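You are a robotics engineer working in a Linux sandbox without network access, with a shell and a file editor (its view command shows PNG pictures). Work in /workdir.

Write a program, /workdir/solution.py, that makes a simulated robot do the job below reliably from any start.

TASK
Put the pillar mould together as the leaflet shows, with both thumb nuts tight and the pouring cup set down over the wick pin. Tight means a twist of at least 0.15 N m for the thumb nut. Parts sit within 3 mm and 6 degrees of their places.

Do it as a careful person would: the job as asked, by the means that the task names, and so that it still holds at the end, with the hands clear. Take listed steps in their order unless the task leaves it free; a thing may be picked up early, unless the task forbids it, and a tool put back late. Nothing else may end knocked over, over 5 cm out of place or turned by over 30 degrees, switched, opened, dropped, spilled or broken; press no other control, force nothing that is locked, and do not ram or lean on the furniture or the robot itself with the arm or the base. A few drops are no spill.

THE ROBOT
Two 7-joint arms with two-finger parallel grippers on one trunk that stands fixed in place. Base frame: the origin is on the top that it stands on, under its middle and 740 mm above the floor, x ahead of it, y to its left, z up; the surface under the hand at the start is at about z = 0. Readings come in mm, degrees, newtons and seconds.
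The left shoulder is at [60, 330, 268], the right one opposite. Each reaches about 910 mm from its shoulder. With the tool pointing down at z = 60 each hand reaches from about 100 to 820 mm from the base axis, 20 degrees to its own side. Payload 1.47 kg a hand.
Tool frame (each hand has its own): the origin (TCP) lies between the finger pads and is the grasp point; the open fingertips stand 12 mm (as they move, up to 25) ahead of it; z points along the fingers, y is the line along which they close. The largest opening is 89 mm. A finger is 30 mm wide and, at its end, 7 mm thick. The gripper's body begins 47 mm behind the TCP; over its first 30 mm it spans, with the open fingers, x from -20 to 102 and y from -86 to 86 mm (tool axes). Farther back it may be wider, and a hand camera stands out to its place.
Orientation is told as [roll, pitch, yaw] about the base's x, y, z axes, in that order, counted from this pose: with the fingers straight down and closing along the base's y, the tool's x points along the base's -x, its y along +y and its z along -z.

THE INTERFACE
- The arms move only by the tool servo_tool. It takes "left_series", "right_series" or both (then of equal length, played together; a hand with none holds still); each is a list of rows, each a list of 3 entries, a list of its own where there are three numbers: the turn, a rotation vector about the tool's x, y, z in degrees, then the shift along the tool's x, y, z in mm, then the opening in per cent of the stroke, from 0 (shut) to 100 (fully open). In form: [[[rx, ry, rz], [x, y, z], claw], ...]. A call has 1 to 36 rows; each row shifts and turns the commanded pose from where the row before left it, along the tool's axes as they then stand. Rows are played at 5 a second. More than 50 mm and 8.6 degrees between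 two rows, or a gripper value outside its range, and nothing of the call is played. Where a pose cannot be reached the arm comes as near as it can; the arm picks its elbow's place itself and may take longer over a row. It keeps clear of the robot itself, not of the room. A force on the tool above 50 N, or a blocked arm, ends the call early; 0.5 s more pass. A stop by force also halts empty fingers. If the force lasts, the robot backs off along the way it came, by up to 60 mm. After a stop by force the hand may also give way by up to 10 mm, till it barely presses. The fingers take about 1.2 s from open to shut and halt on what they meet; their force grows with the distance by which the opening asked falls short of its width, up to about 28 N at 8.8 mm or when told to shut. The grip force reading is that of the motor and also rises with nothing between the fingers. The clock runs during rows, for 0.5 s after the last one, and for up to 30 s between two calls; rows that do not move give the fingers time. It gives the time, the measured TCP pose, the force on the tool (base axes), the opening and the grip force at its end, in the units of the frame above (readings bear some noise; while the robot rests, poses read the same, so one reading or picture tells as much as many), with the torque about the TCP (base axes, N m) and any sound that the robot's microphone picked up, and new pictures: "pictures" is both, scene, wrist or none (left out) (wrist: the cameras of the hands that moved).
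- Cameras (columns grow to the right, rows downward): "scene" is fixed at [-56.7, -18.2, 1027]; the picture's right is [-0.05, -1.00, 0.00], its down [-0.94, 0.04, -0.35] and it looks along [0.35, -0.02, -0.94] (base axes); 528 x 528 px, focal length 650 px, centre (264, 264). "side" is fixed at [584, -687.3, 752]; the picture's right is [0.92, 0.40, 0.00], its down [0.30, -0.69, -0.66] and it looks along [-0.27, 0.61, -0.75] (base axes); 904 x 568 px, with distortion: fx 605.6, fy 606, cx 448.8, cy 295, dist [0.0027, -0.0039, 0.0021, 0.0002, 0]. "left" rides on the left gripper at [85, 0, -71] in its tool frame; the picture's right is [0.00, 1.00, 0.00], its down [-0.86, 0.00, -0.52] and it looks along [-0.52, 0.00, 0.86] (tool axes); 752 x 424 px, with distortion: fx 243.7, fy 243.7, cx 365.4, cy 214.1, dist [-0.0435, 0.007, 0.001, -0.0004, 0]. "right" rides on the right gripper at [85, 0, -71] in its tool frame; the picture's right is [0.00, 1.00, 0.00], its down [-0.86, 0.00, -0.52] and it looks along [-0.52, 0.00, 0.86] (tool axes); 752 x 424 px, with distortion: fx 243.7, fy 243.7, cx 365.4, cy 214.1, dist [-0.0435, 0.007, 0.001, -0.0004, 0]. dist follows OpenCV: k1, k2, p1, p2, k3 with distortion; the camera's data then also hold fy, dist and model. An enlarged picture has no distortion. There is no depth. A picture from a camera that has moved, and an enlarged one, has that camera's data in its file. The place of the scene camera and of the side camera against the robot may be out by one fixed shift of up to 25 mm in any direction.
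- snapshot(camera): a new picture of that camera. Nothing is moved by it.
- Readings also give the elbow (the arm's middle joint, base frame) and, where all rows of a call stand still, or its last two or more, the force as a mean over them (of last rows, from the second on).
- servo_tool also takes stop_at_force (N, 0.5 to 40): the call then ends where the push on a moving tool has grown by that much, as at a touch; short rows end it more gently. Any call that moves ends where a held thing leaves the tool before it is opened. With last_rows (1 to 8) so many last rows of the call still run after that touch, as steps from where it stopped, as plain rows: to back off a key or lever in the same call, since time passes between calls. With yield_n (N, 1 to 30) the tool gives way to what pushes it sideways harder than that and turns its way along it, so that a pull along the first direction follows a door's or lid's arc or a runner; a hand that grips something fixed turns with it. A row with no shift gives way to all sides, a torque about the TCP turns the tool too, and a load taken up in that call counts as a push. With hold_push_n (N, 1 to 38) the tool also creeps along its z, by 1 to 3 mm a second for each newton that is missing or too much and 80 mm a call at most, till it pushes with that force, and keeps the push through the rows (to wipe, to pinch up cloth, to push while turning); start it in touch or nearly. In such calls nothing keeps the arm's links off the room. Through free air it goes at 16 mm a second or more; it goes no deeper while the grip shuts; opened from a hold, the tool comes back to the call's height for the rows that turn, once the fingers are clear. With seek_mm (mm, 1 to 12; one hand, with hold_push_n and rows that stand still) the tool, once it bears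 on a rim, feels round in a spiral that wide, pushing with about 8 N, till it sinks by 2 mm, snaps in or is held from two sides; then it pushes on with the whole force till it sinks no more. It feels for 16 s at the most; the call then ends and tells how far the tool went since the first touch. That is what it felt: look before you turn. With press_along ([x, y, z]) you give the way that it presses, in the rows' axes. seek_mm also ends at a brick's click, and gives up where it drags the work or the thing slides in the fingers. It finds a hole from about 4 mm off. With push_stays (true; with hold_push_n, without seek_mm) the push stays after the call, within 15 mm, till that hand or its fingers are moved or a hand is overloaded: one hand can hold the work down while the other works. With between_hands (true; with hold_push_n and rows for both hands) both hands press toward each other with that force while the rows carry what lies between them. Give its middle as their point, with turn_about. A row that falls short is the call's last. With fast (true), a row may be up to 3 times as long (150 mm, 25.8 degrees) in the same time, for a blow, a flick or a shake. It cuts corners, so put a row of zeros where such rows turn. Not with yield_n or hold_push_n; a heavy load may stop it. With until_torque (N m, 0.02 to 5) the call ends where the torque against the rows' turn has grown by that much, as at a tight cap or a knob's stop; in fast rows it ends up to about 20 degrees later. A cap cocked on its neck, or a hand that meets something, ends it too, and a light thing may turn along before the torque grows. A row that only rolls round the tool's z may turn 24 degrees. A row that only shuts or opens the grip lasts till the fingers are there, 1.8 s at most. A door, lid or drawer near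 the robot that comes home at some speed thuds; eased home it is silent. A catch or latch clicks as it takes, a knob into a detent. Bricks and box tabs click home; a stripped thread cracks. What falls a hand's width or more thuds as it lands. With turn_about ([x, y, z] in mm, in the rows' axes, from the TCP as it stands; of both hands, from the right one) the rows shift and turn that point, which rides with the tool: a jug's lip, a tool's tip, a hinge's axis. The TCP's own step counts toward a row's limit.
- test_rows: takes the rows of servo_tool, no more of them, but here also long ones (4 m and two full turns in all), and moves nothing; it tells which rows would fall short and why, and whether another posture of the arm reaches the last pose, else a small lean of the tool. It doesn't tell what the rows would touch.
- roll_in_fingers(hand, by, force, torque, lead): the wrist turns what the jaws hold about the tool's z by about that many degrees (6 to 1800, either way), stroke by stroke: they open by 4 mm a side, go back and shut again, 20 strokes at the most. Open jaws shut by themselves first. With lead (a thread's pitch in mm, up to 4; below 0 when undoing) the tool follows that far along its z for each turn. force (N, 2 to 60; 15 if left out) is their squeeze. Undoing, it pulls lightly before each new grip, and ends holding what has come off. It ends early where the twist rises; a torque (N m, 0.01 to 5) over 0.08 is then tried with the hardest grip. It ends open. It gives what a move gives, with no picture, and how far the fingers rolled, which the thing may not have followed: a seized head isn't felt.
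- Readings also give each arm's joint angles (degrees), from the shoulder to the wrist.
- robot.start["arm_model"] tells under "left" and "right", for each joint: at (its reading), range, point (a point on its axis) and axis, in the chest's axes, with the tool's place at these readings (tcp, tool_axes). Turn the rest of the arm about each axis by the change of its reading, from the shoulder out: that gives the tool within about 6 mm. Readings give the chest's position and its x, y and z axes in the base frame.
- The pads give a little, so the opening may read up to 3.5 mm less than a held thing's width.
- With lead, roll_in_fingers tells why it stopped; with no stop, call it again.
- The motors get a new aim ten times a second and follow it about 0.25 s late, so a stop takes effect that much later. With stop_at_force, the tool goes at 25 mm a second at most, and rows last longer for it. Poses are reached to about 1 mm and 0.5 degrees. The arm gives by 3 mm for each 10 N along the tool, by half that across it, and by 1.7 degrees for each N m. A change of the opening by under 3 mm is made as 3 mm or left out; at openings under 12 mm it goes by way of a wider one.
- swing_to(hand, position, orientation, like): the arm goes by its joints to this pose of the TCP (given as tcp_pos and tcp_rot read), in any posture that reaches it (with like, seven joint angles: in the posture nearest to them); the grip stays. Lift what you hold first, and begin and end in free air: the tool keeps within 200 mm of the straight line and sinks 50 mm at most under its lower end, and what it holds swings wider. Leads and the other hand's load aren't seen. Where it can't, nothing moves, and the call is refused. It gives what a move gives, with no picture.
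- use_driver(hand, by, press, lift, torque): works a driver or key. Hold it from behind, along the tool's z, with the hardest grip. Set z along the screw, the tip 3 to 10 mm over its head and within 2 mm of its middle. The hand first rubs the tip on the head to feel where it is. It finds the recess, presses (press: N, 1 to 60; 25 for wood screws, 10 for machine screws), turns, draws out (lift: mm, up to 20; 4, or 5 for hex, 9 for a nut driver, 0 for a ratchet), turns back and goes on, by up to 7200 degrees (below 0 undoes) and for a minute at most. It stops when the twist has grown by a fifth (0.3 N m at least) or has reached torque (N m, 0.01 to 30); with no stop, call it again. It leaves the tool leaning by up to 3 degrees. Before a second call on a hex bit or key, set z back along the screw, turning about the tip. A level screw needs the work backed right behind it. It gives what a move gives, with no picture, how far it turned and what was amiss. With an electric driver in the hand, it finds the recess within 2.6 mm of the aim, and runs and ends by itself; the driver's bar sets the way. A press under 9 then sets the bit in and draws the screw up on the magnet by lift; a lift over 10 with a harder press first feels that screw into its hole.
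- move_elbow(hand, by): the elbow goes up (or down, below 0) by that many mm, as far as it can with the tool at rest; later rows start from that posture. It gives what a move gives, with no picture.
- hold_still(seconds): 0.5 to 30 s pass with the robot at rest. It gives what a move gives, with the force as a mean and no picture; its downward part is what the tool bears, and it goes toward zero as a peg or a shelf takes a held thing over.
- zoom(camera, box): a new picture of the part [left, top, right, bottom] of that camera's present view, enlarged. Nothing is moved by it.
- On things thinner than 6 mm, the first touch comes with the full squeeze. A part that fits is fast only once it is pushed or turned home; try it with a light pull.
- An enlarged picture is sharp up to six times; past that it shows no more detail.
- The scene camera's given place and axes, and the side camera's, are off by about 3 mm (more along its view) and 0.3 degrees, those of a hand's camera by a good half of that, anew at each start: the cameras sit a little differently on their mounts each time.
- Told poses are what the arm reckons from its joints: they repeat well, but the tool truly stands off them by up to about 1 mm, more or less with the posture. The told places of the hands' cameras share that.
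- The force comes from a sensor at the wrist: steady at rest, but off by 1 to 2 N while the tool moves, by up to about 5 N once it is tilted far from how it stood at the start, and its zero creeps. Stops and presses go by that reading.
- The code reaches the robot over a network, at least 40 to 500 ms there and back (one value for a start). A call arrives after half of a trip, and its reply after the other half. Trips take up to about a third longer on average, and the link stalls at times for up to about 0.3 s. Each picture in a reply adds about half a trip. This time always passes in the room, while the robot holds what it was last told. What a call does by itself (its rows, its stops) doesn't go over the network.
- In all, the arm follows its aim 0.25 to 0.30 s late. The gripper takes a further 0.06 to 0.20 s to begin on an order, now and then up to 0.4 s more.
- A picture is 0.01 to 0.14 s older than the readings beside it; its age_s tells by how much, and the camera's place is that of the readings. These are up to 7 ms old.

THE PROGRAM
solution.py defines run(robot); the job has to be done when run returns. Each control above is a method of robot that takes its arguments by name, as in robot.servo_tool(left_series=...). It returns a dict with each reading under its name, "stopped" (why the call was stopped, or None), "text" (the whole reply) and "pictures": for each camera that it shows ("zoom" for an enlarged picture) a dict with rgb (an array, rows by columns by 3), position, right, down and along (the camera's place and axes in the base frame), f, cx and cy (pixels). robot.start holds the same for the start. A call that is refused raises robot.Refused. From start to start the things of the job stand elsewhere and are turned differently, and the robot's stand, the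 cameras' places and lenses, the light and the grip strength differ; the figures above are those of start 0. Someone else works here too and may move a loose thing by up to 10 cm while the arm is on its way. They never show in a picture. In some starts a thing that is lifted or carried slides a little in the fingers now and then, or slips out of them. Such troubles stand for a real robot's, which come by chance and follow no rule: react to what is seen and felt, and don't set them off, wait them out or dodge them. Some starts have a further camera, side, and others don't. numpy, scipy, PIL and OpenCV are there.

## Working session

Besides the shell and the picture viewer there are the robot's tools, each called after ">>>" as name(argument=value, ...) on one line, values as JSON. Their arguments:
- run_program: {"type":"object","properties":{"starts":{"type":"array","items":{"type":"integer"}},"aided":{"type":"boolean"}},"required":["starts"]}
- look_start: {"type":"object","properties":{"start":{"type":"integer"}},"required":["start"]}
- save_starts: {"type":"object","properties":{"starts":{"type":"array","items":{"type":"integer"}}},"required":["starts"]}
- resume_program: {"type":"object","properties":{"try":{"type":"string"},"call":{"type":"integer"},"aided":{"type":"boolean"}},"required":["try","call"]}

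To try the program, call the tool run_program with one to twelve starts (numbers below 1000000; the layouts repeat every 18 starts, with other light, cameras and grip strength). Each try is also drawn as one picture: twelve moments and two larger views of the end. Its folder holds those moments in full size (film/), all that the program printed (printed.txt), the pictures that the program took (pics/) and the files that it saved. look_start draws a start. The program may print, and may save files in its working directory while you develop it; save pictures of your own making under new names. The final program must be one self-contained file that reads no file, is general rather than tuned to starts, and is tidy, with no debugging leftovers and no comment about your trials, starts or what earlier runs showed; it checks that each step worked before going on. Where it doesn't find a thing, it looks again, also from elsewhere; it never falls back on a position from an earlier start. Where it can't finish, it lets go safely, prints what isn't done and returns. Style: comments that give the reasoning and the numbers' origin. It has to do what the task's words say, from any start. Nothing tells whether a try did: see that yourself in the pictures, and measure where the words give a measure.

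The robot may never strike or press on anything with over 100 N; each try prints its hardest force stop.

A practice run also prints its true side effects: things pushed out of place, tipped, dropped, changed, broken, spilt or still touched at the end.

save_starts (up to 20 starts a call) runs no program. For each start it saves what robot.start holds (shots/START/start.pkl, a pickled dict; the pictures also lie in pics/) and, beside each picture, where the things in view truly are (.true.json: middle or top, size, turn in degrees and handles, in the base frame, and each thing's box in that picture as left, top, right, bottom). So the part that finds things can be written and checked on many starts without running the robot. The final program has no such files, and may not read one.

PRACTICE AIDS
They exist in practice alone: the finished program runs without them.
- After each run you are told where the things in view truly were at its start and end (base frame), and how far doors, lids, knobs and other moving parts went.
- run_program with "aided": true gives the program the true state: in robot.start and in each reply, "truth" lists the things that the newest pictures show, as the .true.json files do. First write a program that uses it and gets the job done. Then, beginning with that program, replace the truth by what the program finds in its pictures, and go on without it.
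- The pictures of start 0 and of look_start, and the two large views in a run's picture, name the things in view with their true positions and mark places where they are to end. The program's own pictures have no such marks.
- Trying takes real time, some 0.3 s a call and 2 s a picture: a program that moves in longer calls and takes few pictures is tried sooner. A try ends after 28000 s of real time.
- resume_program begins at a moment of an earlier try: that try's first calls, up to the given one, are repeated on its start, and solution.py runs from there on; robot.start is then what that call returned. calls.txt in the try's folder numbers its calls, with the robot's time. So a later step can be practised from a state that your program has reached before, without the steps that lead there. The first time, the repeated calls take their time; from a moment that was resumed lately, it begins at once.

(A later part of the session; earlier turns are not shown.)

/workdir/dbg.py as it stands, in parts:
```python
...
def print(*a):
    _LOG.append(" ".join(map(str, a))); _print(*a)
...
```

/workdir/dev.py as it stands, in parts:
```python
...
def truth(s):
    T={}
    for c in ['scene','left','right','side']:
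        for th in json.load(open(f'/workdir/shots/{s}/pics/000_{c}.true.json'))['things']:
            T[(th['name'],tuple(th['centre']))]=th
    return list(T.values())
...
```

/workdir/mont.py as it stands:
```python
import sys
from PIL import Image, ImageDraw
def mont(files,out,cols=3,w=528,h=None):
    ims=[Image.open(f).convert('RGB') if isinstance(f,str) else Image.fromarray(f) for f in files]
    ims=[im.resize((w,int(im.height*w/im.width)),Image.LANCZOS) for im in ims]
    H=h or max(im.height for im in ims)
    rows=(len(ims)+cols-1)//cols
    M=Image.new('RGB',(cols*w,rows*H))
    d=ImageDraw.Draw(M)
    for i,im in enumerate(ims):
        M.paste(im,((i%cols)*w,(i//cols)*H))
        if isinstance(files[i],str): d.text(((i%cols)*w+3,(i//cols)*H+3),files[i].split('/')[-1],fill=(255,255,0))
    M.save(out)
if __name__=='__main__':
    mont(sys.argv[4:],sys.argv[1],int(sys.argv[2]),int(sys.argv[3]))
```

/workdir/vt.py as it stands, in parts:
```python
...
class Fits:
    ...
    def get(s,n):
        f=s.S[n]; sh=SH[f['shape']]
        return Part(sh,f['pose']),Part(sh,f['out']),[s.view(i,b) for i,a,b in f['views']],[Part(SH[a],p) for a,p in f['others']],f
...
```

```bash
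cd /workdir && cat dbg.py vt.py L dev.py ed.py build.sh; ls runs; ./L 009 "" 170 | head -150
```

```text
# ======== development hooks (not part of the final program) ========
import time as _time, pickle as _pickle, traceback as _tb, sys as _sys
from PIL import Image as _Image
np.set_printoptions(precision=2, suppress=True, linewidth=200)
_N = {"call": 0, "fit": 0}
_SAVE = []
_LOG = []
_print = print
def print(*a):
    _LOG.append(" ".join(map(str, a))); _print(*a)
def _log(*a): _LOG.append(" ".join(map(str, a)))
def _v(a, n=1): return "(" + ",".join(f"{x:.{n}f}" for x in a) + ")"
def _desc(p):
    return f"{p.shape.name} {_v(p.middle, 2)} yaw {heading(p.pose[:3,0]):.2f} tilt {p.tilt:.2f}"
def _who():
    f = _sys._getframe(2); names = []
    while f and len(names) < 2:
        if not f.f_code.co_name.startswith(("_", "<", "play", "run", "refit")): names.append(f.f_code.co_name)
        f = f.f_back
    return "<".join(names)
class _Spy:
    def __init__(s, robot): s.r = robot; s.start = robot.start; s.Refused = robot.Refused
    def __getattr__(s, name):
        def call(**kw):
            r = getattr(s.r, name)(**kw); _N["call"] += 1
            if name in ("zoom", "snapshot"):
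                return r
            if name == "test_rows":
                _log(f"#{_N['call']} test_rows {r['text'][:300]}"); return r
            for n in ("left", "right"):
                if kw.get("hand") == n or n + "_series" in kw:
                    opt = {k: v for k, v in kw.items() if k not in ("hand", "like", "position", "orientation") and "series" not in k}
                    extra = [l for l in r["text"].split("\n") if not l.startswith(("left_", "right_", "t:", "chest", "left joints", "right joints", "stopped in row"))]
                    _log(f"#{_N['call']} t{r['t']:.0f} {_who()} {n[0].upper()} {_v(r[n+'_tcp_pos'])} {_v(r[n+'_tcp_rot'])} F{_v(r[n+'_ft_force'])} Tz{r[n+'_torque'][2]} w{r[n+'_width']}"
                          + (f" q{[round(v) for v in r[n+'_joint angles']]}" if name == "swing_to" else "") + "".join(f" {k[:4]}={v}" for k, v in opt.items())
                          + ((" TOUCH" if "as much as was asked" in r["stopped"] else f" STOP {r['stopped'][:200]}") if r["stopped"] else "") + (f" {extra}" if extra else ""))
            return r
        return call
_fit = fit
def fit(part, views, spread, reach, others=(), frame=None, calibrate=None):
    fix0 = [v.camera.fix.copy() for v in views]
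    out, share = _fit(part, views, spread, reach, others, frame, calibrate)
    who = _who()
    if "pose_by_colour" not in who:
        _N["fit"] += 1
        d = inverse(frame if frame is not None else shift(part.middle))
        m = d @ out.pose @ inverse(part.pose) @ inverse(d)
        _log(f"   fit{_N['fit']} {who} {_desc(out)} share {share:.2f} moved {_v(place(m))} {_v(rotation_vector(m))}"
              + (f" fix {place(calibrate.fix)} {rotation_vector(calibrate.fix)}" if calibrate else ""))
        _SAVE.append(dict(n=_N["fit"], who=who, shape=part.shape.name, pose=part.pose, out=out.pose, share=share, spread=spread, reach=reach, frame=frame,
                          others=[(o.shape.name, o.pose) for o in others], views=[(v._id, f, v.camera.fix.copy()) for v, f in zip(views, fix0)]))
    return out, share
_pbc = pose_by_colour
def pose_by_colour(shape, views, xy, support, others=()):
    out, score = _pbc(shape, views, xy, support, others)
    _N["fit"] += 1
    _log(f"   fit{_N['fit']} by_colour {np.array(xy)} {_desc(out)} score {score:.2f}")
    _SAVE.append(dict(n=_N["fit"], who="colour", shape=shape.name, pose=out.pose, out=out.pose, share=score, xy=xy,
                      others=[(o.shape.name, o.pose) for o in others], views=[(v._id, v.camera.fix.copy(), v.camera.fix.copy()) for v in views]))
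    return out, score
_VIEWS = []
_vinit = View.__init__
def _view_init(self, picture, camera, tool=None, width=None, gain=None):
    _vinit(self, picture, camera, tool, width, gain)
    self._id = len(_VIEWS)
    pic = dict(picture); pic["rgb"] = cv2.imencode(".png", np.ascontiguousarray(picture["rgb"]))[1]
    _VIEWS.append((pic, camera.name, tool, width, self.gain, _N["call"]))
View.__init__ = _view_init
_run = run
def run(robot):
    t = _time.process_time()
    try:
        _run(_Spy(robot))
    except Exception:
        _log(_tb.format_exc()); print("CRASH", _tb.format_exc().strip().split("\n")[-1])
    print("cpu", round(_time.process_time() - t), "pictures", len(_VIEWS), "calls", _N["call"])
    open("log.txt", "w").write("\n".join(_LOG) + "\n")
    _pickle.dump((_VIEWS, _SAVE), open("fits.pkl", "wb"))
"""offline tools: F=Fits(run); F.show([n..],out); F.views(n)"""
import sys,time,pickle,glob
exec(''.join(open(f).read()+'\n' for f in sorted(glob.glob('/workdir/src/[1-5]*.py'))))
import dev
from mont import mont
np.set_printoptions(precision=2,suppress=True,linewidth=200)
SH={s.name:s for s in (BASE,HALF,COLLAR,PLATE,NUT,CUP,PIN,STAND)}
def overlay(view,parts,others=()):
    im=np.clip(view.rgb,0,255).astype(np.uint8).copy()
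    for part in parts:
        e=Edges(part,view,[o for o in (*others,*parts) if o is not part],0.7,False)
        if not len(e.local): continue
        for a,o in zip(view.project(apply(part.pose,e.local)),e.hits(part.pose)): cv2.circle(im,(int(a[0]*8),int(a[1]*8)),9,(0,255,0) if o else (255,0,0),-1,cv2.LINE_AA,3)
    return im
def desc(p): return f"{p.shape.name} mid {p.middle.round(2)} yaw {heading(p.pose[:3,0]):.2f} tilt {p.tilt:.2f} axis {p.axis.round(2)}"
def rundir(r): return glob.glob(f'/workdir/runs/{int(r):03d}_*')[0]
class Fits:
    def __init__(s,r):
        s.V,S=pickle.load(open(rundir(r)+'/fits.pkl','rb')); s.S={f['n']:f for f in S}
    def view(s,i,fix=None):
        pic,name,tool,width,gain,call=s.V[i]; pic=dict(pic); pic['rgb']=cv2.imdecode(pic['rgb'],1)
        c=Camera(name)
        if fix is not None: c.fix=fix
        return View(pic,c,tool,width,gain)
    def get(s,n):
        f=s.S[n]; sh=SH[f['shape']]
        return Part(sh,f['pose']),Part(sh,f['out']),[s.view(i,b) for i,a,b in f['views']],[Part(SH[a],p) for a,p in f['others']],f
    def show(s,ns,out='/workdir/v/f.png',cols=2,w=600,crop=True):
        ims=[]
        for n in ns:
            a,b,views,others,f=s.get(n)
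            for v in views: ims.append(cropped(overlay(v,[b],others),v,b) if crop else overlay(v,[b],others))
        tile(ims,out,cols,w)
def cropped(im,v,p,m=25):
    px=v.project(p.skin); lo=np.clip(px.min(0)-m,0,v.size).astype(int); hi=np.clip(px.max(0)+m,0,v.size).astype(int)
    return im[lo[1]:hi[1],lo[0]:hi[0]] if (hi-lo).min()>10 else im
def tile(ims,out='/workdir/v/f.png',cols=3,h=420):
    ims=[cv2.resize(i,None,fx=min(h/i.shape[0],1.8*h/i.shape[1]),fy=min(h/i.shape[0],1.8*h/i.shape[1]),interpolation=cv2.INTER_AREA if i.shape[0]>h else cv2.INTER_CUBIC) for i in ims]
    rows=[np.hstack([np.pad(i,((0,h+2-i.shape[0]),(0,3),(0,0))) for i in ims[k:k+cols]]) for k in range(0,len(ims),cols)]
    W=max(r.shape[1] for r in rows); cv2.imwrite(out,np.vstack([np.pad(r,((0,0),(0,W-r.shape[1]),(0,0))) for r in rows])[...,::-1])
if __name__=='__main__':
    Fits(sys.argv[1]).show([int(a) for a in sys.argv[2].split(',')],cols=int(sys.argv[3]) if len(sys.argv)>3 else 4,w=int(sys.argv[4]) if len(sys.argv)>4 else 420)
#!/bin/bash
# L run [grep pattern] : compact log
d=$(ls -d /workdir/runs/$(printf %03d $1)_*); shift
grep -vE "swing<|move<travel|set_opening<pick.*F\(-?0\.[0-9],-?0\.[0-9],-?0\.[0-9]\).*w(2[12]|6[3-9]|7[0-9]|4[23])" $d/log.txt | grep -E "${1:-.}" | cut -c1-${2:-200}
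import numpy as np, cv2, json, pickle
from PIL import Image, ImageDraw
def load(path):
    c=json.load(open(path.replace('.png','.json')))
    for k in ('position','right','down','along','dist'):
        if k in c: c[k]=np.array(c[k],float)
    c['rgb']=np.array(Image.open(path).convert('RGB'))
    return c
def start(s): return pickle.load(open(f'/workdir/shots/{s}/start.pkl','rb'))
def truth(s):
    T={}
    for c in ['scene','left','right','side']:
        for th in json.load(open(f'/workdir/shots/{s}/pics/000_{c}.true.json'))['things']:
            T[(th['name'],tuple(th['centre']))]=th
    return list(T.values())
def axes(c):
    M=np.array([c['right'],c['down'],c['along']],float)
    u,_,vt=np.linalg.svd(M); return u@vt
def proj(c,P):
    q=(np.asarray(P,float)-c['position'])@axes(c).T
    x=q[...,0]/q[...,2]; y=q[...,1]/q[...,2]
    bad=q[...,2]<=0
    if 'dist' in c:
        k1,k2,p1,p2,k3=c['dist']; r2=x*x+y*y; g=1+k1*r2+k2*r2**2+k3*r2**3
        x,y=x*g+2*p1*x*y+p2*(r2+2*x*x), y*g+p1*(r2+2*y*y)+2*p2*x*y
    u=np.stack([c['f']*x+c['cx'],c.get('fy',c['f'])*y+c['cy']],-1)
    u[bad]=-1e4
    return u
def ray(c,uv):
    uv=np.asarray(uv,float).reshape(-1,2)
    K=np.array([[c['f'],0,c['cx']],[0,c.get('fy',c['f']),c['cy']],[0,0,1]])
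    n=cv2.undistortPoints(uv.reshape(-1,1,2),K,c.get('dist',np.zeros(5))).reshape(-1,2)
    d=np.c_[n,np.ones(len(n))]@axes(c)
    return d/np.linalg.norm(d,axis=1,keepdims=True)
def onz(c,uv,z):
    d=ray(c,uv); return c['position']+d*((z-c['position'][2])/d[:,2])[:,None]
def ortho(c,z,x0,x1,y0,y1,res):
    # rows: x descending, cols: y descending
    xs=np.arange(x1,x0,-res); ys=np.arange(y1,y0,-res)
    X,Y=np.meshgrid(xs,ys,indexing='ij')
    u=proj(c,np.stack([X,Y,np.full_like(X,z,dtype=float)],-1)).astype(np.float32)
    return cv2.remap(c['rgb'],u[...,0],u[...,1],cv2.INTER_CUBIC)
def sub(p,*pairs):
    p='/workdir/'+p; s=open(p).read()
    for a,b in zip(pairs[::2],pairs[1::2]):
        assert s.count(a)==1,(p,a,s.count(a))
        s=s.replace(a,b)
    open(p,'w').write(s)
def between(p,a,b,new):
    """replace from the start of a up to (not including) b"""
    p='/workdir/'+p; s=open(p).read()
    assert s.count(a)==1,(p,a,s.count(a))
    i=s.index(a); j=len(s) if b is None else s.index(b,i+1)
    open(p,'w').write(s[:i]+new+s[j:])
#!/bin/bash
cd /workdir
python3 - "$@" <<'PY'
import glob,sys
text="\n\n\n".join(open(f).read().strip("\n") for f in sorted(glob.glob("src/*.py")))+"\n"
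for extra in sys.argv[1:]: text+=open(extra+".py").read()
open("solution.py","w").write(text); compile(text,"solution.py","exec"); print(len(text.splitlines()),"lines")
PY
002_start0
003_start0
004_start0
005_start0
006_start0
007_start0
008_start0
009_start0./L: line 3: printf: 009: invalid octal number
ls: cannot access '/workdir/runs/000_*': No such file or directory
grep: /log.txt: No such file or directory
```

```bash
cd /workdir && ./L 9 "" 190 | cut -c1-190 | awk 'NR>20' | head -215
```

```text
#53 t93 feel<pick L (413.2,79.9,161.2) (0.1,0.0,180.0) F(0.0,0.2,-0.5) Tz-0.01 w4.0 stop=12
   fit17 sight_load<insert wick pin (362.84,-69.99,230.45) yaw -89.81 tilt 0.16 share 0.89 moved (0.1,0.2,0.1) (0.1,-0.0,0.0)
   fit18 sight_base<insert mould base (363.27,-70.31,69.50) yaw -90.15 tilt 0.01 share 0.95 moved (0.3,-0.4,-0.0) (0.0,-0.0,-0.3)
#59 t99 move<insert L (372.9,-69.9,287.3) (-0.1,0.3,179.5) F(0.1,0.1,-0.3) Tz-0.01 w4.0
#60 t106 feel<insert L (373.4,-70.4,146.2) (-0.1,0.4,179.5) F(0.3,0.5,1.0) Tz-0.01 w4.0 stop=2 TOUCH
#61 t108 move<insert L (371.2,-69.8,155.0) (0.3,0.3,180.0) F(-0.3,0.1,0.0) Tz-0.01 w4.0
#62 t109 move<insert L (363.2,-69.6,155.6) (0.4,0.4,179.9) F(0.1,0.0,-0.2) Tz-0.01 w4.0
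   fit19 sight_load<insert wick pin (363.42,-70.06,97.66) yaw -89.85 tilt 0.34 share 0.87 moved (-0.1,-0.0,-0.1) (-0.0,-0.0,0.0)
   fit20 sight_base<insert mould base (362.99,-70.39,69.50) yaw -90.12 tilt 0.01 share 0.92 moved (-0.3,-0.1,-0.0) (0.0,-0.0,0.0)
#66 t112 feel<home_in L (362.3,-69.5,153.2) (0.3,0.3,180.0) F(0.0,0.4,0.0) Tz-0.01 w4.0 stop=4
#67 t113 feel<home_in L (363.3,-69.4,152.3) (0.3,0.3,179.5) F(0.0,0.3,0.0) Tz-0.01 w4.0 stop=4
#68 t114 feel<home_in L (363.3,-69.7,149.8) (0.3,0.3,179.5) F(0.1,0.1,-0.3) Tz-0.01 w4.0 stop=4
#69 t115 feel<home_in L (363.2,-69.6,148.9) (0.3,0.3,179.5) F(0.3,0.1,-0.1) Tz-0.01 w4.0 stop=4
#70 t116 feel<home_in L (363.3,-69.7,147.8) (0.3,0.3,180.0) F(0.1,0.3,-0.1) Tz-0.01 w4.0 stop=4
#71 t119 feel<insert L (363.6,-70.4,131.1) (0.3,0.3,179.5) F(0.1,0.2,0.9) Tz-0.01 w4.0 stop=4 TOUCH
#72 t121 set_opening<release L (363.5,-70.3,131.0) (0.3,0.3,179.5) F(0.0,0.2,0.0) Tz-0.01 w12.7
#73 t122 move<release L (363.4,-69.8,192.6) (0.3,0.3,179.5) F(0.0,0.1,0.3) Tz-0.02 w12.7
   fit21 do wick pin (359.52,-70.55,74.57) yaw -90.27 tilt 3.48 share 0.93 moved (-4.0,0.4,1.1) (0.4,3.4,-0.0)
   fit22 confirm<pick mould half (233.25,-104.60,49.06) yaw -166.08 tilt 0.10 share 0.92 moved (-0.9,-0.5,1.1) (-0.2,0.1,-0.3)
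#81 t137 feel<pick L (234.8,-110.6,125.4) (0.0,0.0,103.9) F(0.5,-0.1,0.0) Tz-0.01 w67.6 stop=4
   fit23 confirm<pick mould half (233.49,-104.47,47.98) yaw -166.06 tilt 0.20 share 0.95 moved (0.2,0.1,-1.1) (-0.1,0.0,0.0)
#84 t140 move<pick L (234.6,-110.4,124.0) (0.0,0.0,103.9) F(0.1,0.0,0.2) Tz-0.01 w67.6
#85 t142 feel<pick L (234.8,-110.3,91.5) (0.0,0.0,103.9) F(-0.1,0.3,0.2) Tz-0.01 w67.6 stop=4
#86 t145 set_opening<pick L (235.1,-110.2,92.6) (0.0,0.0,103.9) F(0.1,0.4,0.4) Tz0.0 w46.0
#87 t147 feel<pick L (235.2,-110.1,122.3) (0.0,0.0,103.9) F(0.1,0.2,-0.9) Tz-0.01 w46.0 stop=12
   fit24 sight_load<insert mould half (348.64,-70.30,203.04) yaw 89.92 tilt 0.49 share 0.95 moved (0.3,0.1,4.8) (-0.1,-0.6,-0.0)
   fit25 sight_base<insert mould base (362.51,-70.25,69.49) yaw -90.11 tilt 0.02 share 0.93 moved (-0.5,0.1,-0.0) (-0.0,-0.0,0.0)
#93 t155 feel<insert L (342.7,-70.2,257.5) (-0.1,0.5,-0.1) F(0.4,0.7,-1.2) Tz-0.01 w46.0 stop=4
#94 t161 feel<insert L (341.6,-70.2,132.6) (0.0,0.5,-0.1) F(0.0,0.4,-0.8) Tz-0.01 w46.0 stop=4
   fit26 sight_load<insert mould half (347.23,-70.23,83.32) yaw 89.91 tilt 0.11 share 1.00 moved (-0.1,0.1,0.1) (0.1,0.0,-0.0)
   fit27 sight_base<insert mould base (362.81,-70.25,69.49) yaw -90.09 tilt 0.02 share 0.94 moved (0.3,-0.0,-0.0) (0.0,0.0,0.0)
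#98 t165 feel<home_in L (344.9,-70.3,131.6) (-0.1,0.5,-0.1) F(0.1,0.4,-0.9) Tz-0.02 w46.0 stop=8
#99 t166 feel<home_in L (346.1,-70.4,129.8) (-0.1,0.5,-0.1) F(0.2,0.2,-0.8) Tz-0.01 w46.0 stop=8
#100 t167 feel<home_in L (345.6,-70.5,128.1) (-0.1,0.5,-0.1) F(0.2,0.1,-0.8) Tz-0.01 w46.0 stop=8
#101 t168 feel<home_in L (345.9,-70.5,127.0) (-0.1,0.5,-0.1) F(0.1,0.4,-0.8) Tz-0.01 w46.0 stop=8
#102 t169 feel<home_in L (346.5,-69.5,125.7) (-0.1,0.4,-0.1) F(0.2,0.0,-0.9) Tz-0.02 w46.0 stop=8
#103 t171 feel<insert L (346.0,-70.5,115.8) (0.0,0.5,-0.5) F(-1.6,2.7,6.2) Tz0.01 w46.4 stop=8
#104 t173 set_opening<release L (345.9,-70.5,115.8) (0.0,0.4,-0.6) F(-0.1,0.2,0.2) Tz-0.01 w59.7
#105 t175 move<release L (345.4,-70.3,192.8) (0.0,0.4,-0.6) F(0.3,0.4,-0.6) Tz-0.01 w59.3
   fit28 do mould half (351.58,-70.52,66.04) yaw 89.35 tilt 0.05 share 0.85 moved (-0.0,-0.1,-0.3) (-0.0,-0.1,-0.2)
   fit29 confirm<pick mould half (295.05,267.99,49.07) yaw 141.49 tilt 0.12 share 0.98 moved (-0.9,-0.8,0.5) (-0.1,0.0,-0.1)
#113 t188 feel<pick L (291.4,263.8,124.8) (0.0,0.2,51.5) F(0.2,0.3,0.1) Tz-0.01 w68.4 stop=4
   fit30 confirm<pick mould half (294.72,268.53,48.42) yaw 141.60 tilt 0.05 share 0.85 moved (-0.3,0.5,-0.6) (0.1,0.1,0.1)
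#116 t191 move<pick L (291.5,263.8,125.0) (-0.1,0.1,51.5) F(0.2,0.1,0.0) Tz-0.01 w68.4
#117 t194 feel<pick L (290.6,263.9,92.3) (-0.1,0.1,51.5) F(0.0,0.4,0.0) Tz-0.01 w68.4 stop=4
#118 t196 set_opening<pick L (290.8,263.5,93.0) (-0.1,0.1,51.5) F(0.1,0.5,0.7) Tz-0.01 w46.0
#119 t198 feel<pick L (290.8,263.8,122.6) (-0.2,0.1,51.5) F(0.3,-0.1,-1.3) Tz-0.02 w46.0 stop=12
   fit31 sight_load<insert mould half (377.13,-70.69,207.81) yaw -90.45 tilt 0.05 share 0.99 moved (0.1,0.2,-0.1) (-0.0,0.0,0.1)
   fit32 sight_base<insert mould base (363.40,-70.39,69.49) yaw -90.13 tilt 0.02 share 0.94 moved (0.6,-0.1,-0.0) (0.0,-0.0,-0.0)
#125 t207 feel<insert L (383.5,-70.6,252.3) (-0.1,0.0,179.6) F(0.1,0.3,-0.8) Tz-0.02 w46.0 stop=4
#126 t213 feel<insert L (384.1,-69.9,127.8) (-0.1,0.0,179.6) F(0.2,0.1,-0.8) Tz-0.01 w46.0 stop=4
   fit33 sight_load<insert mould half (377.76,-69.92,84.42) yaw -90.52 tilt 1.04 share 0.66 moved (-0.5,-0.1,-1.3) (-0.0,1.1,0.1)
   fit34 sight_load<insert mould half (377.94,-69.94,78.68) yaw -90.23 tilt 1.07 share 0.55 moved (-0.5,0.0,-1.6) (0.1,1.1,-0.2)
   fit35 sight_load<insert mould half (377.85,-69.95,72.49) yaw -90.48 tilt 0.26 share 0.37 moved (-0.1,-0.0,-1.3) (0.0,0.3,0.0)
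   fit36 sight_load<insert mould half (377.92,-69.98,65.15) yaw -90.40 tilt 0.18 share 0.32 moved (0.0,-0.0,0.0) (0.0,0.2,-0.0)
   fit37 sight_load<insert mould half (387.95,-70.53,58.46) yaw -90.56 tilt 6.87 share 0.27 moved (3.6,0.3,-0.6) (-0.2,6.9,0.1)
   fit38 sight_load<insert mould half (378.28,-69.99,83.76) yaw -90.17 tilt 4.89 share 0.53 moved (-2.0,-0.1,-1.0) (-0.2,-5.1,-0.3)
   fit39 sight_load<insert mould half (378.11,-69.82,81.24) yaw -90.44 tilt 2.96 share 0.72 moved (-0.4,-0.0,-4.3) (0.2,-7.0,-0.0)
   fit40 sight_load<insert mould half (380.01,-70.04,69.58) yaw -90.44 tilt 5.15 share 0.22 moved (0.6,-0.0,1.2) (-0.1,-4.8,-0.0)
   fit41 sight_load<insert mould half (381.65,-69.96,63.35) yaw -90.52 tilt 7.30 share 0.25 moved (0.9,0.0,1.3) (0.1,-2.7,0.1)
   fit42 sight_load<insert mould half (389.94,-70.58,57.98) yaw -90.31 tilt 15.49 share 0.21 moved (1.7,0.6,-0.3) (0.1,5.5,-0.2)
   fit43 sight_load<insert mould half (377.77,-69.93,84.42) yaw -90.53 tilt 1.02 share 0.66 moved (-0.5,-0.0,-1.3) (-0.0,11.0,0.1)
   fit44 sight_load<insert mould half (377.99,-69.95,82.38) yaw -90.50 tilt 1.02 share 0.59 moved (-0.2,0.0,-5.0) (0.1,9.0,0.1)
   fit45 sight_load<insert mould half (377.90,-69.94,70.41) yaw -90.48 tilt 0.14 share 0.36 moved (-1.8,-0.0,1.0) (0.0,9.9,0.0)
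   fit46 sight_load<insert mould half (377.92,-69.96,63.03) yaw -90.36 tilt 0.25 share 0.32 moved (-2.8,0.0,2.5) (0.1,9.8,-0.1)
   fit47 sight_load<insert mould half (381.25,-70.83,58.99) yaw -90.31 tilt 5.51 share 0.20 moved (4.3,0.7,0.0) (-0.1,4.5,-0.1)
   fit48 sight_load<insert mould half (387.83,-70.07,83.61) yaw -90.46 tilt 20.02 share 0.25 moved (-0.4,-0.0,-0.8) (-0.1,-2.0,-0.0)
   fit49 sight_load<insert mould half (387.48,-70.14,76.38) yaw -90.58 tilt 22.06 share 0.26 moved (-1.8,0.1,0.6) (0.1,0.1,0.1)
   fit50 sight_load<insert mould half (389.88,-70.01,70.61) yaw -90.51 tilt 23.45 share 0.15 moved (-0.5,-0.1,0.5) (0.0,1.5,0.0)
   fit51 sight_load<insert mould half (393.77,-70.08,62.43) yaw -90.51 tilt 24.74 share 0.17 moved (2.2,0.0,2.8) (0.0,2.8,0.0)
   fit52 sight_load<insert mould half (394.38,-70.49,58.31) yaw -90.53 tilt 25.15 share 0.17 moved (2.1,0.2,0.0) (-0.2,3.2,0.0)
   fit53 sight_load<insert mould half (372.75,-69.98,88.38) yaw -90.62 tilt 16.92 share 0.19 moved (3.3,0.1,-2.1) (0.0,5.1,0.2)
   fit54 sight_load<insert mould half (370.84,-69.81,81.13) yaw -90.42 tilt 17.47 share 0.14 moved (1.2,-0.0,-0.6) (0.1,4.6,0.0)
   fit55 sight_load<insert mould half (369.64,-69.77,76.17) yaw -90.39 tilt 19.95 share 0.09 moved (1.1,-0.1,-1.0) (0.1,2.1,-0.0)
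   fit56 sight_load<insert mould half (370.62,-70.34,67.67) yaw -90.39 tilt 17.76 share 0.09 moved (0.2,0.4,0.9) (-0.0,4.3,-0.0)
   fit57 sight_load<insert mould half (372.38,-70.05,60.19) yaw -90.41 tilt 19.66 share 0.09 moved (3.1,0.1,1.9) (-0.0,2.4,0.0)
   fit58 sight_base<insert mould base (362.84,-70.49,69.49) yaw -90.14 tilt 0.02 share 0.93 moved (-0.6,-0.1,-0.0) (0.0,-0.0,-0.0)
#130 t218 feel<home_in L (383.7,-69.7,127.6) (0.2,-2.9,179.8) F(1.1,1.0,-0.4) Tz-0.01 w46.0 stop=8
#131 t219 feel<home_in L (383.0,-70.2,127.4) (0.1,-2.6,179.9) F(3.1,1.8,0.5) Tz-0.04 w46.0 stop=8
#132 t220 feel<home_in L (383.0,-70.3,126.9) (0.1,-2.5,179.9) F(3.3,0.8,1.3) Tz-0.01 w46.0 stop=8
#133 t221 feel<home_in L (382.6,-70.7,126.1) (0.1,-2.4,179.9) F(4.4,0.9,2.9) Tz-0.02 w46.0 stop=8
#134 t222 feel<home_in L (382.3,-70.7,125.8) (0.2,-2.2,179.9) F(5.1,1.1,3.6) Tz-0.03 w46.0 stop=8
#135 t224 feel<insert L (380.7,-70.6,112.1) (0.4,-2.5,179.9) F(3.6,-0.1,2.5) Tz0.01 w46.0 stop=8
#136 t226 set_opening<release L (380.6,-70.8,112.1) (0.3,-2.3,179.9) F(0.2,0.1,-0.1) Tz-0.01 w59.3
#137 t227 move<release L (378.2,-69.4,193.9) (0.1,-3.0,179.9) F(-0.2,0.1,-0.4) Tz-0.01 w59.3
   fit59 do mould half (372.89,-71.03,66.04) yaw -90.13 tilt 0.22 share 0.86 moved (0.2,-0.1,0.1) (0.4,0.2,-0.1)
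   fit60 confirm<pick clamp collar (297.08,-290.09,19.93) yaw 89.79 tilt 0.29 share 0.98 moved (-0.5,0.3,2.3) (-0.2,-0.5,-0.4)
#145 t245 feel<pick L (296.9,-318.9,60.9) (0.0,-0.2,89.7) F(0.1,0.1,0.1) Tz-0.01 w74.5 stop=4
   fit61 confirm<pick clamp collar (297.11,-290.15,19.84) yaw 89.87 tilt 0.21 share 0.97 moved (0.0,-0.1,-0.1) (0.3,-0.2,0.1)
#148 t248 move<pick L (296.9,-318.9,61.1) (0.0,-0.1,89.7) F(0.0,0.1,0.0) Tz-0.01 w74.5
#149 t250 feel<pick L (297.1,-318.9,39.0) (0.0,-0.2,89.7) F(0.2,-0.2,0.1) Tz-0.01 w74.5 stop=4
#150 t252 set_opening<pick L (297.2,-318.9,39.1) (0.0,-0.2,89.7) F(-0.1,-0.1,0.2) Tz-0.01 w56.0
#151 t254 feel<pick L (296.9,-319.7,67.9) (0.0,-0.2,89.7) F(0.2,0.0,-0.7) Tz-0.02 w56.0 stop=12
   fit62 sight_load<insert clamp collar (362.92,-70.60,172.37) yaw 89.87 tilt 0.27 share 0.83 moved (0.0,0.1,-0.4) (-0.4,0.1,-0.0)
   fit63 sight_base<insert mould base (362.49,-70.30,69.49) yaw -90.10 tilt 0.02 share 0.84 moved (-0.3,0.2,-0.0) (0.0,-0.0,0.0)
#157 t262 feel<insert L (363.0,-99.3,191.3) (0.0,-0.1,89.7) F(0.1,0.0,-0.6) Tz-0.01 w56.0 stop=4
#158 t265 feel<insert L (362.6,-99.1,139.0) (0.0,-0.1,89.7) F(0.4,-0.2,-0.4) Tz-0.01 w56.0 stop=4
   fit64 sight_load<insert clamp collar (362.53,-70.77,120.27) yaw 89.84 tilt 1.04 share 0.64 moved (0.3,0.0,-0.3) (-0.1,0.8,-0.0)
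   fit65 sight_load<insert clamp collar (362.55,-70.78,120.00) yaw 89.80 tilt 1.31 share 0.70 moved (0.2,-0.0,-6.2) (-0.1,1.1,0.0)
   fit66 sight_load<insert clamp collar (362.60,-70.17,120.18) yaw 89.96 tilt 0.28 share 0.76 moved (-0.2,-0.2,-11.7) (-0.1,-0.2,-0.1)
   fit67 sight_base<insert mould base (362.55,-70.49,69.49) yaw -90.16 tilt 0.02 share 0.82 moved (0.1,-0.2,-0.0) (0.0,-0.0,-0.1)
#162 t268 feel<home_in L (362.4,-99.1,138.0) (0.0,-0.1,89.7) F(0.5,-0.1,-0.3) Tz-0.01 w56.0 stop=8
#163 t270 feel<home_in L (362.3,-98.8,136.9) (-0.5,-0.1,89.2) F(0.0,0.7,-0.4) Tz-0.02 w56.0 stop=8
#164 t271 feel<home_in L (362.2,-99.7,135.3) (-0.5,-0.1,89.7) F(0.1,0.1,-0.6) Tz-0.02 w56.0 stop=8
#165 t272 feel<home_in L (362.3,-99.7,132.8) (-0.5,-0.1,89.7) F(0.1,0.1,-0.3) Tz-0.02 w56.0 stop=8
#166 t273 feel<home_in L (362.5,-100.0,131.6) (-0.5,0.0,89.4) F(0.4,0.1,0.0) Tz-0.02 w56.0 stop=8
#167 t278 feel<insert L (362.6,-99.2,88.8) (-0.3,-0.2,89.4) F(-1.5,1.9,4.6) Tz0.05 w56.0 stop=8
#168 t280 set_opening<release L (362.6,-99.2,88.9) (-0.3,-0.1,89.4) F(0.3,0.2,0.4) Tz-0.01 w65.5
#169 t281 move<release L (362.6,-98.4,192.7) (-0.3,-0.1,89.4) F(0.1,0.4,0.0) Tz-0.01 w65.5
   fit68 do clamp collar (362.85,-70.40,68.90) yaw 89.65 tilt 0.37 share 0.91 moved (0.0,-0.2,-0.8) (0.3,-0.0,-0.1)
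   fit69 confirm<pick top plate (402.83,-289.58,20.78) yaw 90.21 tilt 0.20 share 1.00 moved (-1.1,-0.1,-0.4) (-0.1,0.0,0.1)
#178 t303 feel<pick R (402.5,-289.7,60.3) (-0.3,-0.1,-89.7) F(-0.3,-0.4,0.0) Tz0.02 w64.0 stop=4
   fit70 confirm<pick top plate (402.88,-289.64,20.69) yaw 90.18 tilt 0.27 share 0.99 moved (0.0,-0.1,-0.1) (0.1,-0.1,-0.0)
#181 t306 move<pick R (402.6,-289.7,60.6) (-0.2,-0.1,-89.7) F(-0.3,-0.4,0.1) Tz0.03 w64.0
#182 t308 feel<pick R (402.7,-290.0,40.2) (-0.3,-0.1,-89.7) F(-0.3,-0.6,-0.1) Tz0.03 w64.0 stop=4
#183 t310 set_opening<pick R (402.9,-290.0,40.4) (-0.2,-0.1,-89.8) F(-0.2,-0.6,0.2) Tz0.02 w46.0
#184 t312 feel<pick R (402.9,-290.0,70.5) (-0.2,-0.1,-89.7) F(0.0,-0.8,-0.7) Tz0.01 w46.0 stop=12
   fit71 sight_load<insert top plate (362.37,-70.58,172.34) yaw 90.08 tilt 0.16 share 0.93 moved (-0.4,0.0,0.1) (0.0,0.0,0.0)
   fit72 sight_base<insert mould base (362.83,-70.06,69.49) yaw -89.86 tilt 0.02 share 0.95 moved (0.3,0.4,0.0) (0.0,0.0,0.3)
#190 t319 feel<insert R (362.4,-70.5,192.1) (-0.3,-0.3,-89.9) F(-0.3,-0.5,-0.5) Tz0.02 w46.0 stop=4
#191 t321 feel<insert R (363.1,-70.1,162.8) (-0.3,-0.3,-89.9) F(-0.2,-0.5,-0.6) Tz0.02 w46.0 stop=4
   fit73 sight_load<insert top plate (363.06,-70.16,143.14) yaw 90.08 tilt 0.15 share 0.94 moved (0.0,-0.0,-0.0) (0.0,0.0,0.0)
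   fit74 sight_base<insert mould base (362.95,-70.08,69.49) yaw -89.83 tilt 0.02 share 0.92 moved (0.1,-0.0,-0.0) (-0.0,0.0,0.0)
#195 t325 feel<home_in R (362.9,-70.2,161.6) (-0.3,-0.3,-89.9) F(-0.2,-0.4,-0.5) Tz0.02 w46.0 stop=8
#196 t326 feel<home_in R (362.8,-70.3,160.2) (-0.3,-0.3,-89.9) F(-0.2,-0.2,-0.5) Tz0.03 w46.0 stop=8
#197 t327 feel<home_in R (362.8,-70.2,158.9) (-0.3,-0.3,-89.9) F(-0.2,-0.2,-0.4) Tz0.03 w46.0 stop=8
#198 t328 feel<home_in R (362.7,-69.0,156.8) (-0.3,-0.3,-89.4) F(-0.1,-0.4,-0.6) Tz0.03 w46.0 stop=8
#199 t329 feel<home_in R (362.9,-70.2,155.9) (-0.3,-0.3,-89.9) F(-0.2,-0.3,-0.6) Tz0.03 w46.0 stop=8
#200 t332 feel<insert R (363.7,-70.1,130.6) (-0.2,-0.1,-89.8) F(-1.6,-1.3,5.7) Tz0.05 w46.0 stop=8
#201 t334 set_opening<release R (363.6,-70.2,130.5) (-0.3,-0.2,-89.9) F(-0.2,-0.6,-0.2) Tz0.03 w55.7
#202 t335 move<release R (362.5,-71.0,193.3) (-0.2,-0.1,-89.9) F(-0.5,-0.1,0.0) Tz0.03 w55.7
   fit75 do top plate (363.54,-69.83,110.81) yaw 90.13 tilt 0.41 share 0.90 moved (-0.2,0.3,-0.0) (0.1,0.2,-0.0)
   fit76 confirm<pick thumb nut (490.63,-407.41,16.21) yaw 0.02 tilt 0.11 share 0.95 moved (-1.3,-0.4,0.1) (-0.1,0.0,0.0)
#210 t352 feel<pick R (490.8,-407.1,59.4) (-0.1,-0.1,-120.0) F(-0.2,-0.4,0.0) Tz0.03 w43.5 stop=4
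   fit77 confirm<pick thumb nut (490.89,-407.82,15.02) yaw -0.19 tilt 0.19 share 0.94 moved (0.3,-0.4,-1.2) (-0.0,0.1,-0.2)
#213 t355 move<pick R (490.8,-408.2,58.1) (0.0,-0.1,-120.0) F(-0.2,-0.4,-0.4) Tz0.04 w43.5
#214 t357 feel<pick R (491.0,-407.3,36.0) (0.0,-0.1,-120.0) F(-0.3,-0.5,-0.2) Tz0.03 w43.5 stop=4
#215 t359 set_opening<pick R (490.9,-407.4,36.3) (0.0,-0.1,-120.0) F(-0.3,-0.4,-0.1) Tz0.04 w26.0
#216 t361 feel<pick R (491.1,-407.3,66.0) (0.0,-0.1,-120.0) F(-0.1,-0.4,-0.8) Tz0.03 w26.0 stop=12
   fit78 sight_load<insert thumb nut (363.11,-127.70,173.83) yaw 30.23 tilt 0.61 share 0.94 moved (-1.5,-0.0,1.0) (0.2,-0.7,0.0)
   fit79 sight_base<insert mould base (362.79,-70.18,69.49) yaw -89.86 tilt 0.02 share 0.96 moved (-0.2,-0.1,-0.0) (-0.0,0.0,-0.0)
#222 t368 feel<insert R (363.1,-124.8,197.1) (0.1,0.7,-89.6) F(-0.5,-0.5,-0.7) Tz0.03 w26.0 stop=4
#223 t370 feel<insert R (362.9,-124.7,168.6) (0.1,0.7,-89.6) F(-0.3,-0.2,-0.5) Tz0.03 w26.0 stop=4
   fit80 sight_load<insert thumb nut (362.94,-126.29,146.32) yaw 30.23 tilt 0.31 share 0.94 moved (0.0,0.0,0.0) (0.2,-0.1,0.0)
   fit81 sight_base<insert mould base (362.88,-69.98,69.49) yaw -89.87 tilt 0.02 share 0.93 moved (0.1,0.2,0.0) (-0.0,0.0,-0.0)
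#227 t374 feel<home_in R (362.9,-124.7,167.3) (0.1,0.7,-89.6) F(-0.2,-0.5,-0.3) Tz0.03 w26.0 stop=4
#228 t375 feel<home_in R (362.8,-124.6,165.1) (0.1,0.7,-89.6) F(-0.4,-0.4,-0.7) Tz0.03 w26.0 stop=4
#229 t376 feel<home_in R (362.9,-123.6,163.9) (0.1,0.7,-89.6) F(-0.3,-0.3,-0.8) Tz0.04 w26.0 stop=4
#230 t377 feel<home_in R (363.4,-124.7,163.0) (0.1,0.7,-89.6) F(0.0,-0.4,-0.7) Tz0.04 w26.0 stop=4
#231 t378 feel<home_in R (362.6,-124.6,161.3) (0.6,0.6,-90.1) F(-0.4,-0.4,-0.8) Tz0.03 w26.0 stop=4
#232 t380 feel<insert R (363.0,-125.1,156.1) (0.6,0.6,-90.1) F(-0.4,-1.5,-0.4) Tz0.04 w26.0 stop=4 TOUCH
#233 t446 tighten<do R (362.6,-125.8,152.8) (0.2,-0.5,19.9) F(-0.6,-0.1,0.0) Tz0.03 w38.4 by=1800 forc=15 torq=0.25 lead=1 ['fingers rolled: 1150.0', 'strokes: 7']
#234 t509 tighten<do R (361.9,-125.9,149.5) (-0.4,0.1,19.7) F(-0.7,-0.2,-0.2) Tz0.03 w38.4 by=1800 forc=15 torq=0.25 lead=1 ['fingers rolled: 900.0', 'strokes: 6']
#235 t564 tighten<do R (362.7,-125.8,149.4) (0.3,0.7,165.1) F(-0.5,-0.3,-0.1) Tz0.03 w38.4 by=1800 forc=15 torq=0.25 lead=1 STOP the twist at the wrist rose to the torque asked for ['fingers
#236 t565 set_opening<release R (362.7,-125.8,149.4) (0.4,0.7,165.1) F(-0.4,-0.4,-0.1) Tz0.03 w34.4
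#237 t566 move<release R (362.5,-125.8,192.9) (0.3,0.8,165.1) F(-0.7,0.0,0.3) Tz0.03 w34.4
   fit82 do thumb nut (362.19,-125.70,127.24) yaw -75.08 tilt 1.54 share 0.40 moved (1.1,-0.2,0.1) (-1.6,0.4,0.0)
   fit83 confirm<pick thumb nut (457.22,-33.39,15.58) yaw -0.02 tilt 0.14 share 0.93 moved (0.1,-0.5,-0.7) (0.1,0.0,-0.0)
#245 t583 feel<pick R (457.1,-33.2,59.1) (0.2,-0.2,179.9) F(-0.6,-0.4,-0.2) Tz0.03 w43.5 stop=4
   fit84 confirm<pick thumb nut (457.07,-33.09,15.24) yaw -0.03 tilt 0.09 share 0.84 moved (-0.2,0.3,-0.3) (-0.2,-0.1,-0.0)
#248 t586 move<pick R (457.2,-33.1,59.5) (0.1,-0.1,179.9) F(-0.6,-0.3,-0.2) Tz0.03 w43.5
#249 t588 feel<pick R (456.9,-32.9,36.6) (0.2,-0.2,179.9) F(-0.5,-0.4,-0.5) Tz0.03 w43.5 stop=4
#250 t589 set_opening<pick R (457.0,-33.0,36.6) (0.1,-0.1,179.9) F(-0.6,-0.3,-0.3) Tz0.03 w25.6
#251 t592 feel<pick R (456.9,-33.1,67.1) (0.2,-0.2,179.9) F(-0.5,-0.3,-0.7) Tz0.03 w25.6 stop=12
   fit85 sight_load<insert thumb nut (363.38,-13.67,175.17) yaw -0.01 tilt 4.36 share 0.94 moved (-0.4,0.0,-0.3) (-0.1,4.3,0.0)
   fit86 sight_base<insert mould base (363.16,-69.78,69.49) yaw -90.02 tilt 0.02 share 0.97 moved (0.3,0.2,-0.0) (-0.0,0.0,-0.2)
#257 t600 feel<insert R (364.6,-14.2,195.7) (0.0,-4.5,179.9) F(-0.4,-0.4,-0.7) Tz0.01 w25.6 stop=4
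#258 t602 feel<insert R (364.5,-13.9,167.0) (0.0,-4.5,179.9) F(-0.5,-0.5,-0.7) Tz0.02 w25.6 stop=4
   fit87 sight_load<insert thumb nut (363.30,-13.94,146.32) yaw 0.02 tilt 0.18 share 0.95 moved (0.1,0.0,-0.1) (-0.0,0.2,0.0)
   fit88 sight_base<insert mould base (363.01,-70.13,69.49) yaw -90.02 tilt 0.02 share 0.95 moved (-0.1,-0.4,0.0) (-0.0,-0.0,0.0)
#262 t605 feel<home_in R (364.7,-14.6,164.8) (0.0,-4.5,179.9) F(-0.5,-0.5,-0.7) Tz0.01 w25.6 stop=4
#263 t606 feel<home_in R (364.7,-13.5,163.9) (0.0,-4.5,180.0) F(-0.6,-0.5,-0.8) Tz0.01 w25.6 stop=4
#264 t608 feel<home_in R (364.0,-14.0,162.2) (0.0,-4.5,179.9) F(-0.4,-0.4,-0.8) Tz0.01 w25.6 stop=4
#265 t608 feel<home_in R (363.7,-13.8,161.0) (0.0,-4.5,179.9) F(-0.4,-0.4,-0.7) Tz0.01 w25.6 stop=4
#266 t610 feel<home_in R (364.3,-15.0,159.5) (0.0,-4.5,179.9) F(-0.6,-0.4,-0.8) Tz0.01 w25.6 stop=4
#267 t612 feel<insert R (364.7,-13.8,148.6) (0.0,-4.4,180.0) F(-0.4,-0.4,0.1) Tz0.03 w25.6 stop=4 TOUCH
#268 t677 tighten<do R (364.5,-13.5,144.0) (4.0,1.4,69.4) F(-0.5,-0.2,-0.2) Tz0.02 w38.4 by=1800 forc=15 torq=0.25 lead=1 ['fingers rolled: 1010.0', 'strokes: 7']
#269 t742 tighten<do R (363.8,-15.1,141.2) (3.4,1.3,69.7) F(-0.5,-0.5,-0.5) Tz0.02 w38.4 by=1800 forc=15 torq=0.25 lead=1 ['fingers rolled: 900.0', 'strokes: 6']
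#270 t781 tighten<do R (364.2,-13.7,141.1) (-0.9,-3.3,-161.9) F(-0.8,-0.4,-0.3) Tz0.01 w38.4 by=1800 forc=15 torq=0.25 lead=1 STOP the twist at the wrist rose to the torque asked for ['finge
#271 t782 set_opening<release R (364.2,-13.7,141.1) (-0.9,-3.3,-161.9) F(-0.8,-0.4,-0.3) Tz0.02 w34.4
#272 t784 move<release R (364.1,-14.3,193.3) (-0.9,-3.2,-161.9) F(-0.6,-0.3,0.0) Tz0.02 w34.4
   fit89 do thumb nut (363.41,-13.51,121.87) yaw 18.10 tilt 1.51 share 0.85 moved (0.1,0.2,1.7) (-0.7,-0.5,-0.0)
   fit90 confirm<pick pouring cup (460.97,184.00,23.75) yaw 0.23 tilt 0.16 share 0.99 moved (-0.5,0.4,-0.5) (0.1,0.1,0.2)
#281 t803 feel<pick L (461.2,184.1,76.0) (-0.1,0.1,-149.6) F(0.7,0.3,0.6) Tz-0.01 w65.5 stop=4
   fit91 confirm<pick pouring cup (460.99,183.77,23.51) yaw -0.20 tilt 0.23 share 0.95 moved (0.0,-0.2,-0.2) (0.1,-0.1,-0.4)
#284 t806 move<pick L (461.1,184.1,76.1) (-0.1,0.1,-150.1) F(0.7,0.2,0.9) Tz-0.01 w65.5
#285 t808 feel<pick L (460.9,184.2,45.4) (-0.2,0.1,-150.1) F(0.6,0.2,1.1) Tz-0.01 w65.5 stop=4
#286 t810 set_opening<pick L (460.7,184.3,45.7) (-0.2,0.1,-150.1) F(0.7,0.0,1.0) Tz-0.01 w46.0
#287 t812 feel<pick L (461.3,183.8,76.0) (-0.2,0.1,-150.1) F(0.8,0.2,0.4) Tz-0.02 w46.0 stop=12
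   fit92 sight_load<insert pouring cup (362.87,-70.27,184.41) yaw -119.85 tilt 0.84 share 0.94 moved (-0.0,0.3,-0.3) (1.0,0.2,-0.0)
   fit93 sight_base<insert mould base (362.70,-70.27,69.49) yaw -90.26 tilt 0.02 share 1.00 moved (-0.3,-0.1,0.0) (-0.0,-0.0,-0.2)
#293 t820 feel<insert L (363.1,-70.1,206.1) (1.0,-0.3,89.8) F(0.6,0.4,0.3) Tz-0.02 w46.0 stop=4
#294 t822 feel<insert L (363.2,-70.3,184.6) (1.1,-0.3,89.8) F(0.6,0.3,1.0) Tz-0.01 w46.0 stop=4
   fit94 sight_load<insert pouring cup (362.64,-70.15,162.64) yaw -120.29 tilt 0.07 share 0.96 moved (0.0,-0.0,-0.0) (0.2,0.0,-0.0)
   fit95 sight_base<insert mould base (362.40,-70.32,69.49) yaw -90.24 tilt 0.02 share 1.00 moved (-0.3,-0.0,0.0) (-0.0,-0.0,0.0)
#298 t826 feel<home_in L (363.3,-70.0,183.3) (1.1,-0.3,89.8) F(0.6,0.3,0.8) Tz-0.01 w46.0 stop=4
#299 t827 feel<home_in L (363.4,-69.9,182.1) (1.1,-0.3,89.8) F(0.6,0.2,0.7) Tz-0.01 w46.0 stop=4
#300 t828 feel<home_in L (361.9,-71.3,180.1) (1.1,-0.2,89.8) F(0.9,0.3,0.7) Tz-0.01 w46.0 stop=4
#301 t829 feel<home_in L (363.6,-70.3,178.7) (1.1,-0.2,89.8) F(0.9,0.1,0.6) Tz-0.01 w46.0 stop=4
#302 t830 feel<home_in L (362.6,-70.1,176.7) (1.1,-0.3,89.9) F(0.9,0.7,0.2) Tz-0.01 w46.0 stop=4
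#303 t834 feel<insert L (363.8,-71.1,144.6) (1.1,-0.2,89.8) F(0.6,0.5,1.6) Tz-0.02 w46.0 stop=4 TOUCH
#304 t836 set_opening<release L (363.8,-70.1,144.6) (1.1,-0.2,89.8) F(0.6,0.3,1.0) Tz-0.01 w55.3
#305 t837 move<release L (363.1,-69.9,192.1) (1.1,-0.2,89.8) F(0.5,0.5,0.3) Tz-0.02 w55.3
   fit96 do pouring cup (363.24,-70.71,122.28) yaw -120.29 tilt 0.47 share 0.98 moved (0.0,0.3,-0.5) (-0.4,-0.1,-0.0)
cpu 19 pictures 76 calls 308
```

```bash
cd /workdir && ls runs/009_start0; cat > t1.py <<'E'
import dev
for t in dev.truth(1): print({k:v for k,v in t.items() if k not in('box',)})
for s in (4,10,15,11,14):
    print(s,[ (t['centre'],t.get('turn'),t.get('size'),{k:v for k,v in t.items() if k not in('box','name','centre','turn','size')}) for t in dev.truth(s) if 'half' in t['name']])
E
python3 t1.py | cut -c1-420; python3 vt.py 9 33,64,85,21 4 380
```

```text
calls.txt
film
film.png
fits.pkl
log.txt
pics
printed.txt
solution.py
{'name': 'wick pin', 'centre': [413.0, 180.0, 75.0], 'size': [4.0, 4.0, 125.0], 'yaw': -90.0, 'tilt': 0, 'foot_top_z': [12.0, 137.0]}
{'name': 'mould half', 'centre': [223.0, -45.0, 49.0], 'size': [56.0, 22.0, 80.0], 'yaw': -137.0, 'tilt': 0, 'foot_top_z': [9.0, 89.0]}
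{'name': 'mould half', 'centre': [224.0, 248.0, 49.0], 'size': [56.0, 22.0, 80.0], 'yaw': 103.0, 'tilt': 0, 'foot_top_z': [9.0, 89.0]}
{'name': 'clamp collar', 'centre': [298.0, -190.0, 21.0], 'size': [136.0, 56.0, 8.0], 'yaw': -90.0, 'tilt': 0, 'foot_top_z': [17.0, 25.0]}
{'name': 'top plate', 'centre': [403.0, -190.0, 21.0], 'size': [136.0, 46.0, 8.0], 'yaw': -90.0, 'tilt': 0, 'foot_top_z': [17.0, 25.0]}
{'name': 'pouring cup', 'centre': [349.0, 339.0, 25.0], 'size': [46.0, 46.0, 31.0], 'yaw': -142.0, 'tilt': 0, 'foot_top_z': [9.0, 40.0]}
{'name': 'thumb nut', 'centre': [495.0, -86.0, 16.0], 'size': [26.0, 26.0, 14.0], 'yaw': -179.0, 'tilt': 0, 'foot_top_z': [9.0, 23.0]}
{'name': 'thumb nut', 'centre': [540.0, -253.0, 12.0], 'size': [26.0, 26.0, 14.0], 'yaw': 96.0, 'tilt': 55, 'foot_top_z': [-5.0, 28.0]}
{'name': 'mould base', 'centre': [363.0, 30.0, 70.0], 'size': [160.0, 90.0, 121.0], 'yaw': -90.0, 'tilt': 0, 'foot_top_z': [9.0, 130.0]}
{'name': 'pillar mould leaflet', 'centre': [649.0, 34.0, 133.0], 'size': [420.0, 193.0, 265.0], 'yaw': -90.0, 'tilt': 0, 'foot_top_z': [0.0, 265.0]}
{'name': 'grey work board', 'centre': [373.0, 30.0, 17.0], 'size': [800.0, 320.0, 33.0], 'yaw': -90.0, 'tilt': 0, 'foot_top_z': [0.0, 33.0]}
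4 [([239.0, -8.0, 49.0], None, [56.0, 22.0, 80.0], {'yaw': 100.0, 'tilt': 0, 'foot_top_z': [9.0, 89.0]}), ([159.0, 262.0, 11.0], None, [56.0, 22.0, 80.0], {'yaw': 56.0, 'tilt': 90, 'foot_top_z': [0.0, 22.0]})]
10 [([234.0, 50.0, 20.0], None, [56.0, 22.0, 80.0], {'yaw': 162.0, 'tilt': 90, 'foot_top_z': [9.0, 31.0]}), ([232.0, 174.0, 49.0], None, [56.0, 22.0, 80.0], {'yaw': 127.0, 'tilt': 0, 'foot_top_z': [9.0, 89.0]})]
15 [([182.0, -72.0, 49.0], None, [56.0, 22.0, 80.0], {'yaw': -128.0, 'tilt': 0, 'foot_top_z': [9.0, 89.0]}), ([149.0, 13.0, 17.0], None, [56.0, 22.0, 80.0], {'yaw': -15.0, 'tilt': 90, 'foot_top_z': [0.0, 33.0]})]
11 [([193.0, 333.0, 49.0], None, [56.0, 22.0, 80.0], {'yaw': -169.0, 'tilt': 0, 'foot_top_z': [9.0, 89.0]}), ([204.0, 236.0, 49.0], None, [56.0, 22.0, 80.0], {'yaw': 120.0, 'tilt': 0, 'foot_top_z': [9.0, 89.0]})]
14 [([185.0, 273.0, 49.0], None, [56.0, 22.0, 80.0], {'yaw': -46.0, 'tilt': 0, 'foot_top_z': [9.0, 89.0]}), ([167.0, 145.0, 49.0], None, [56.0, 22.0, 80.0], {'yaw': -90.0, 'tilt': 0, 'foot_top_z': [9.0, 89.0]})]
```

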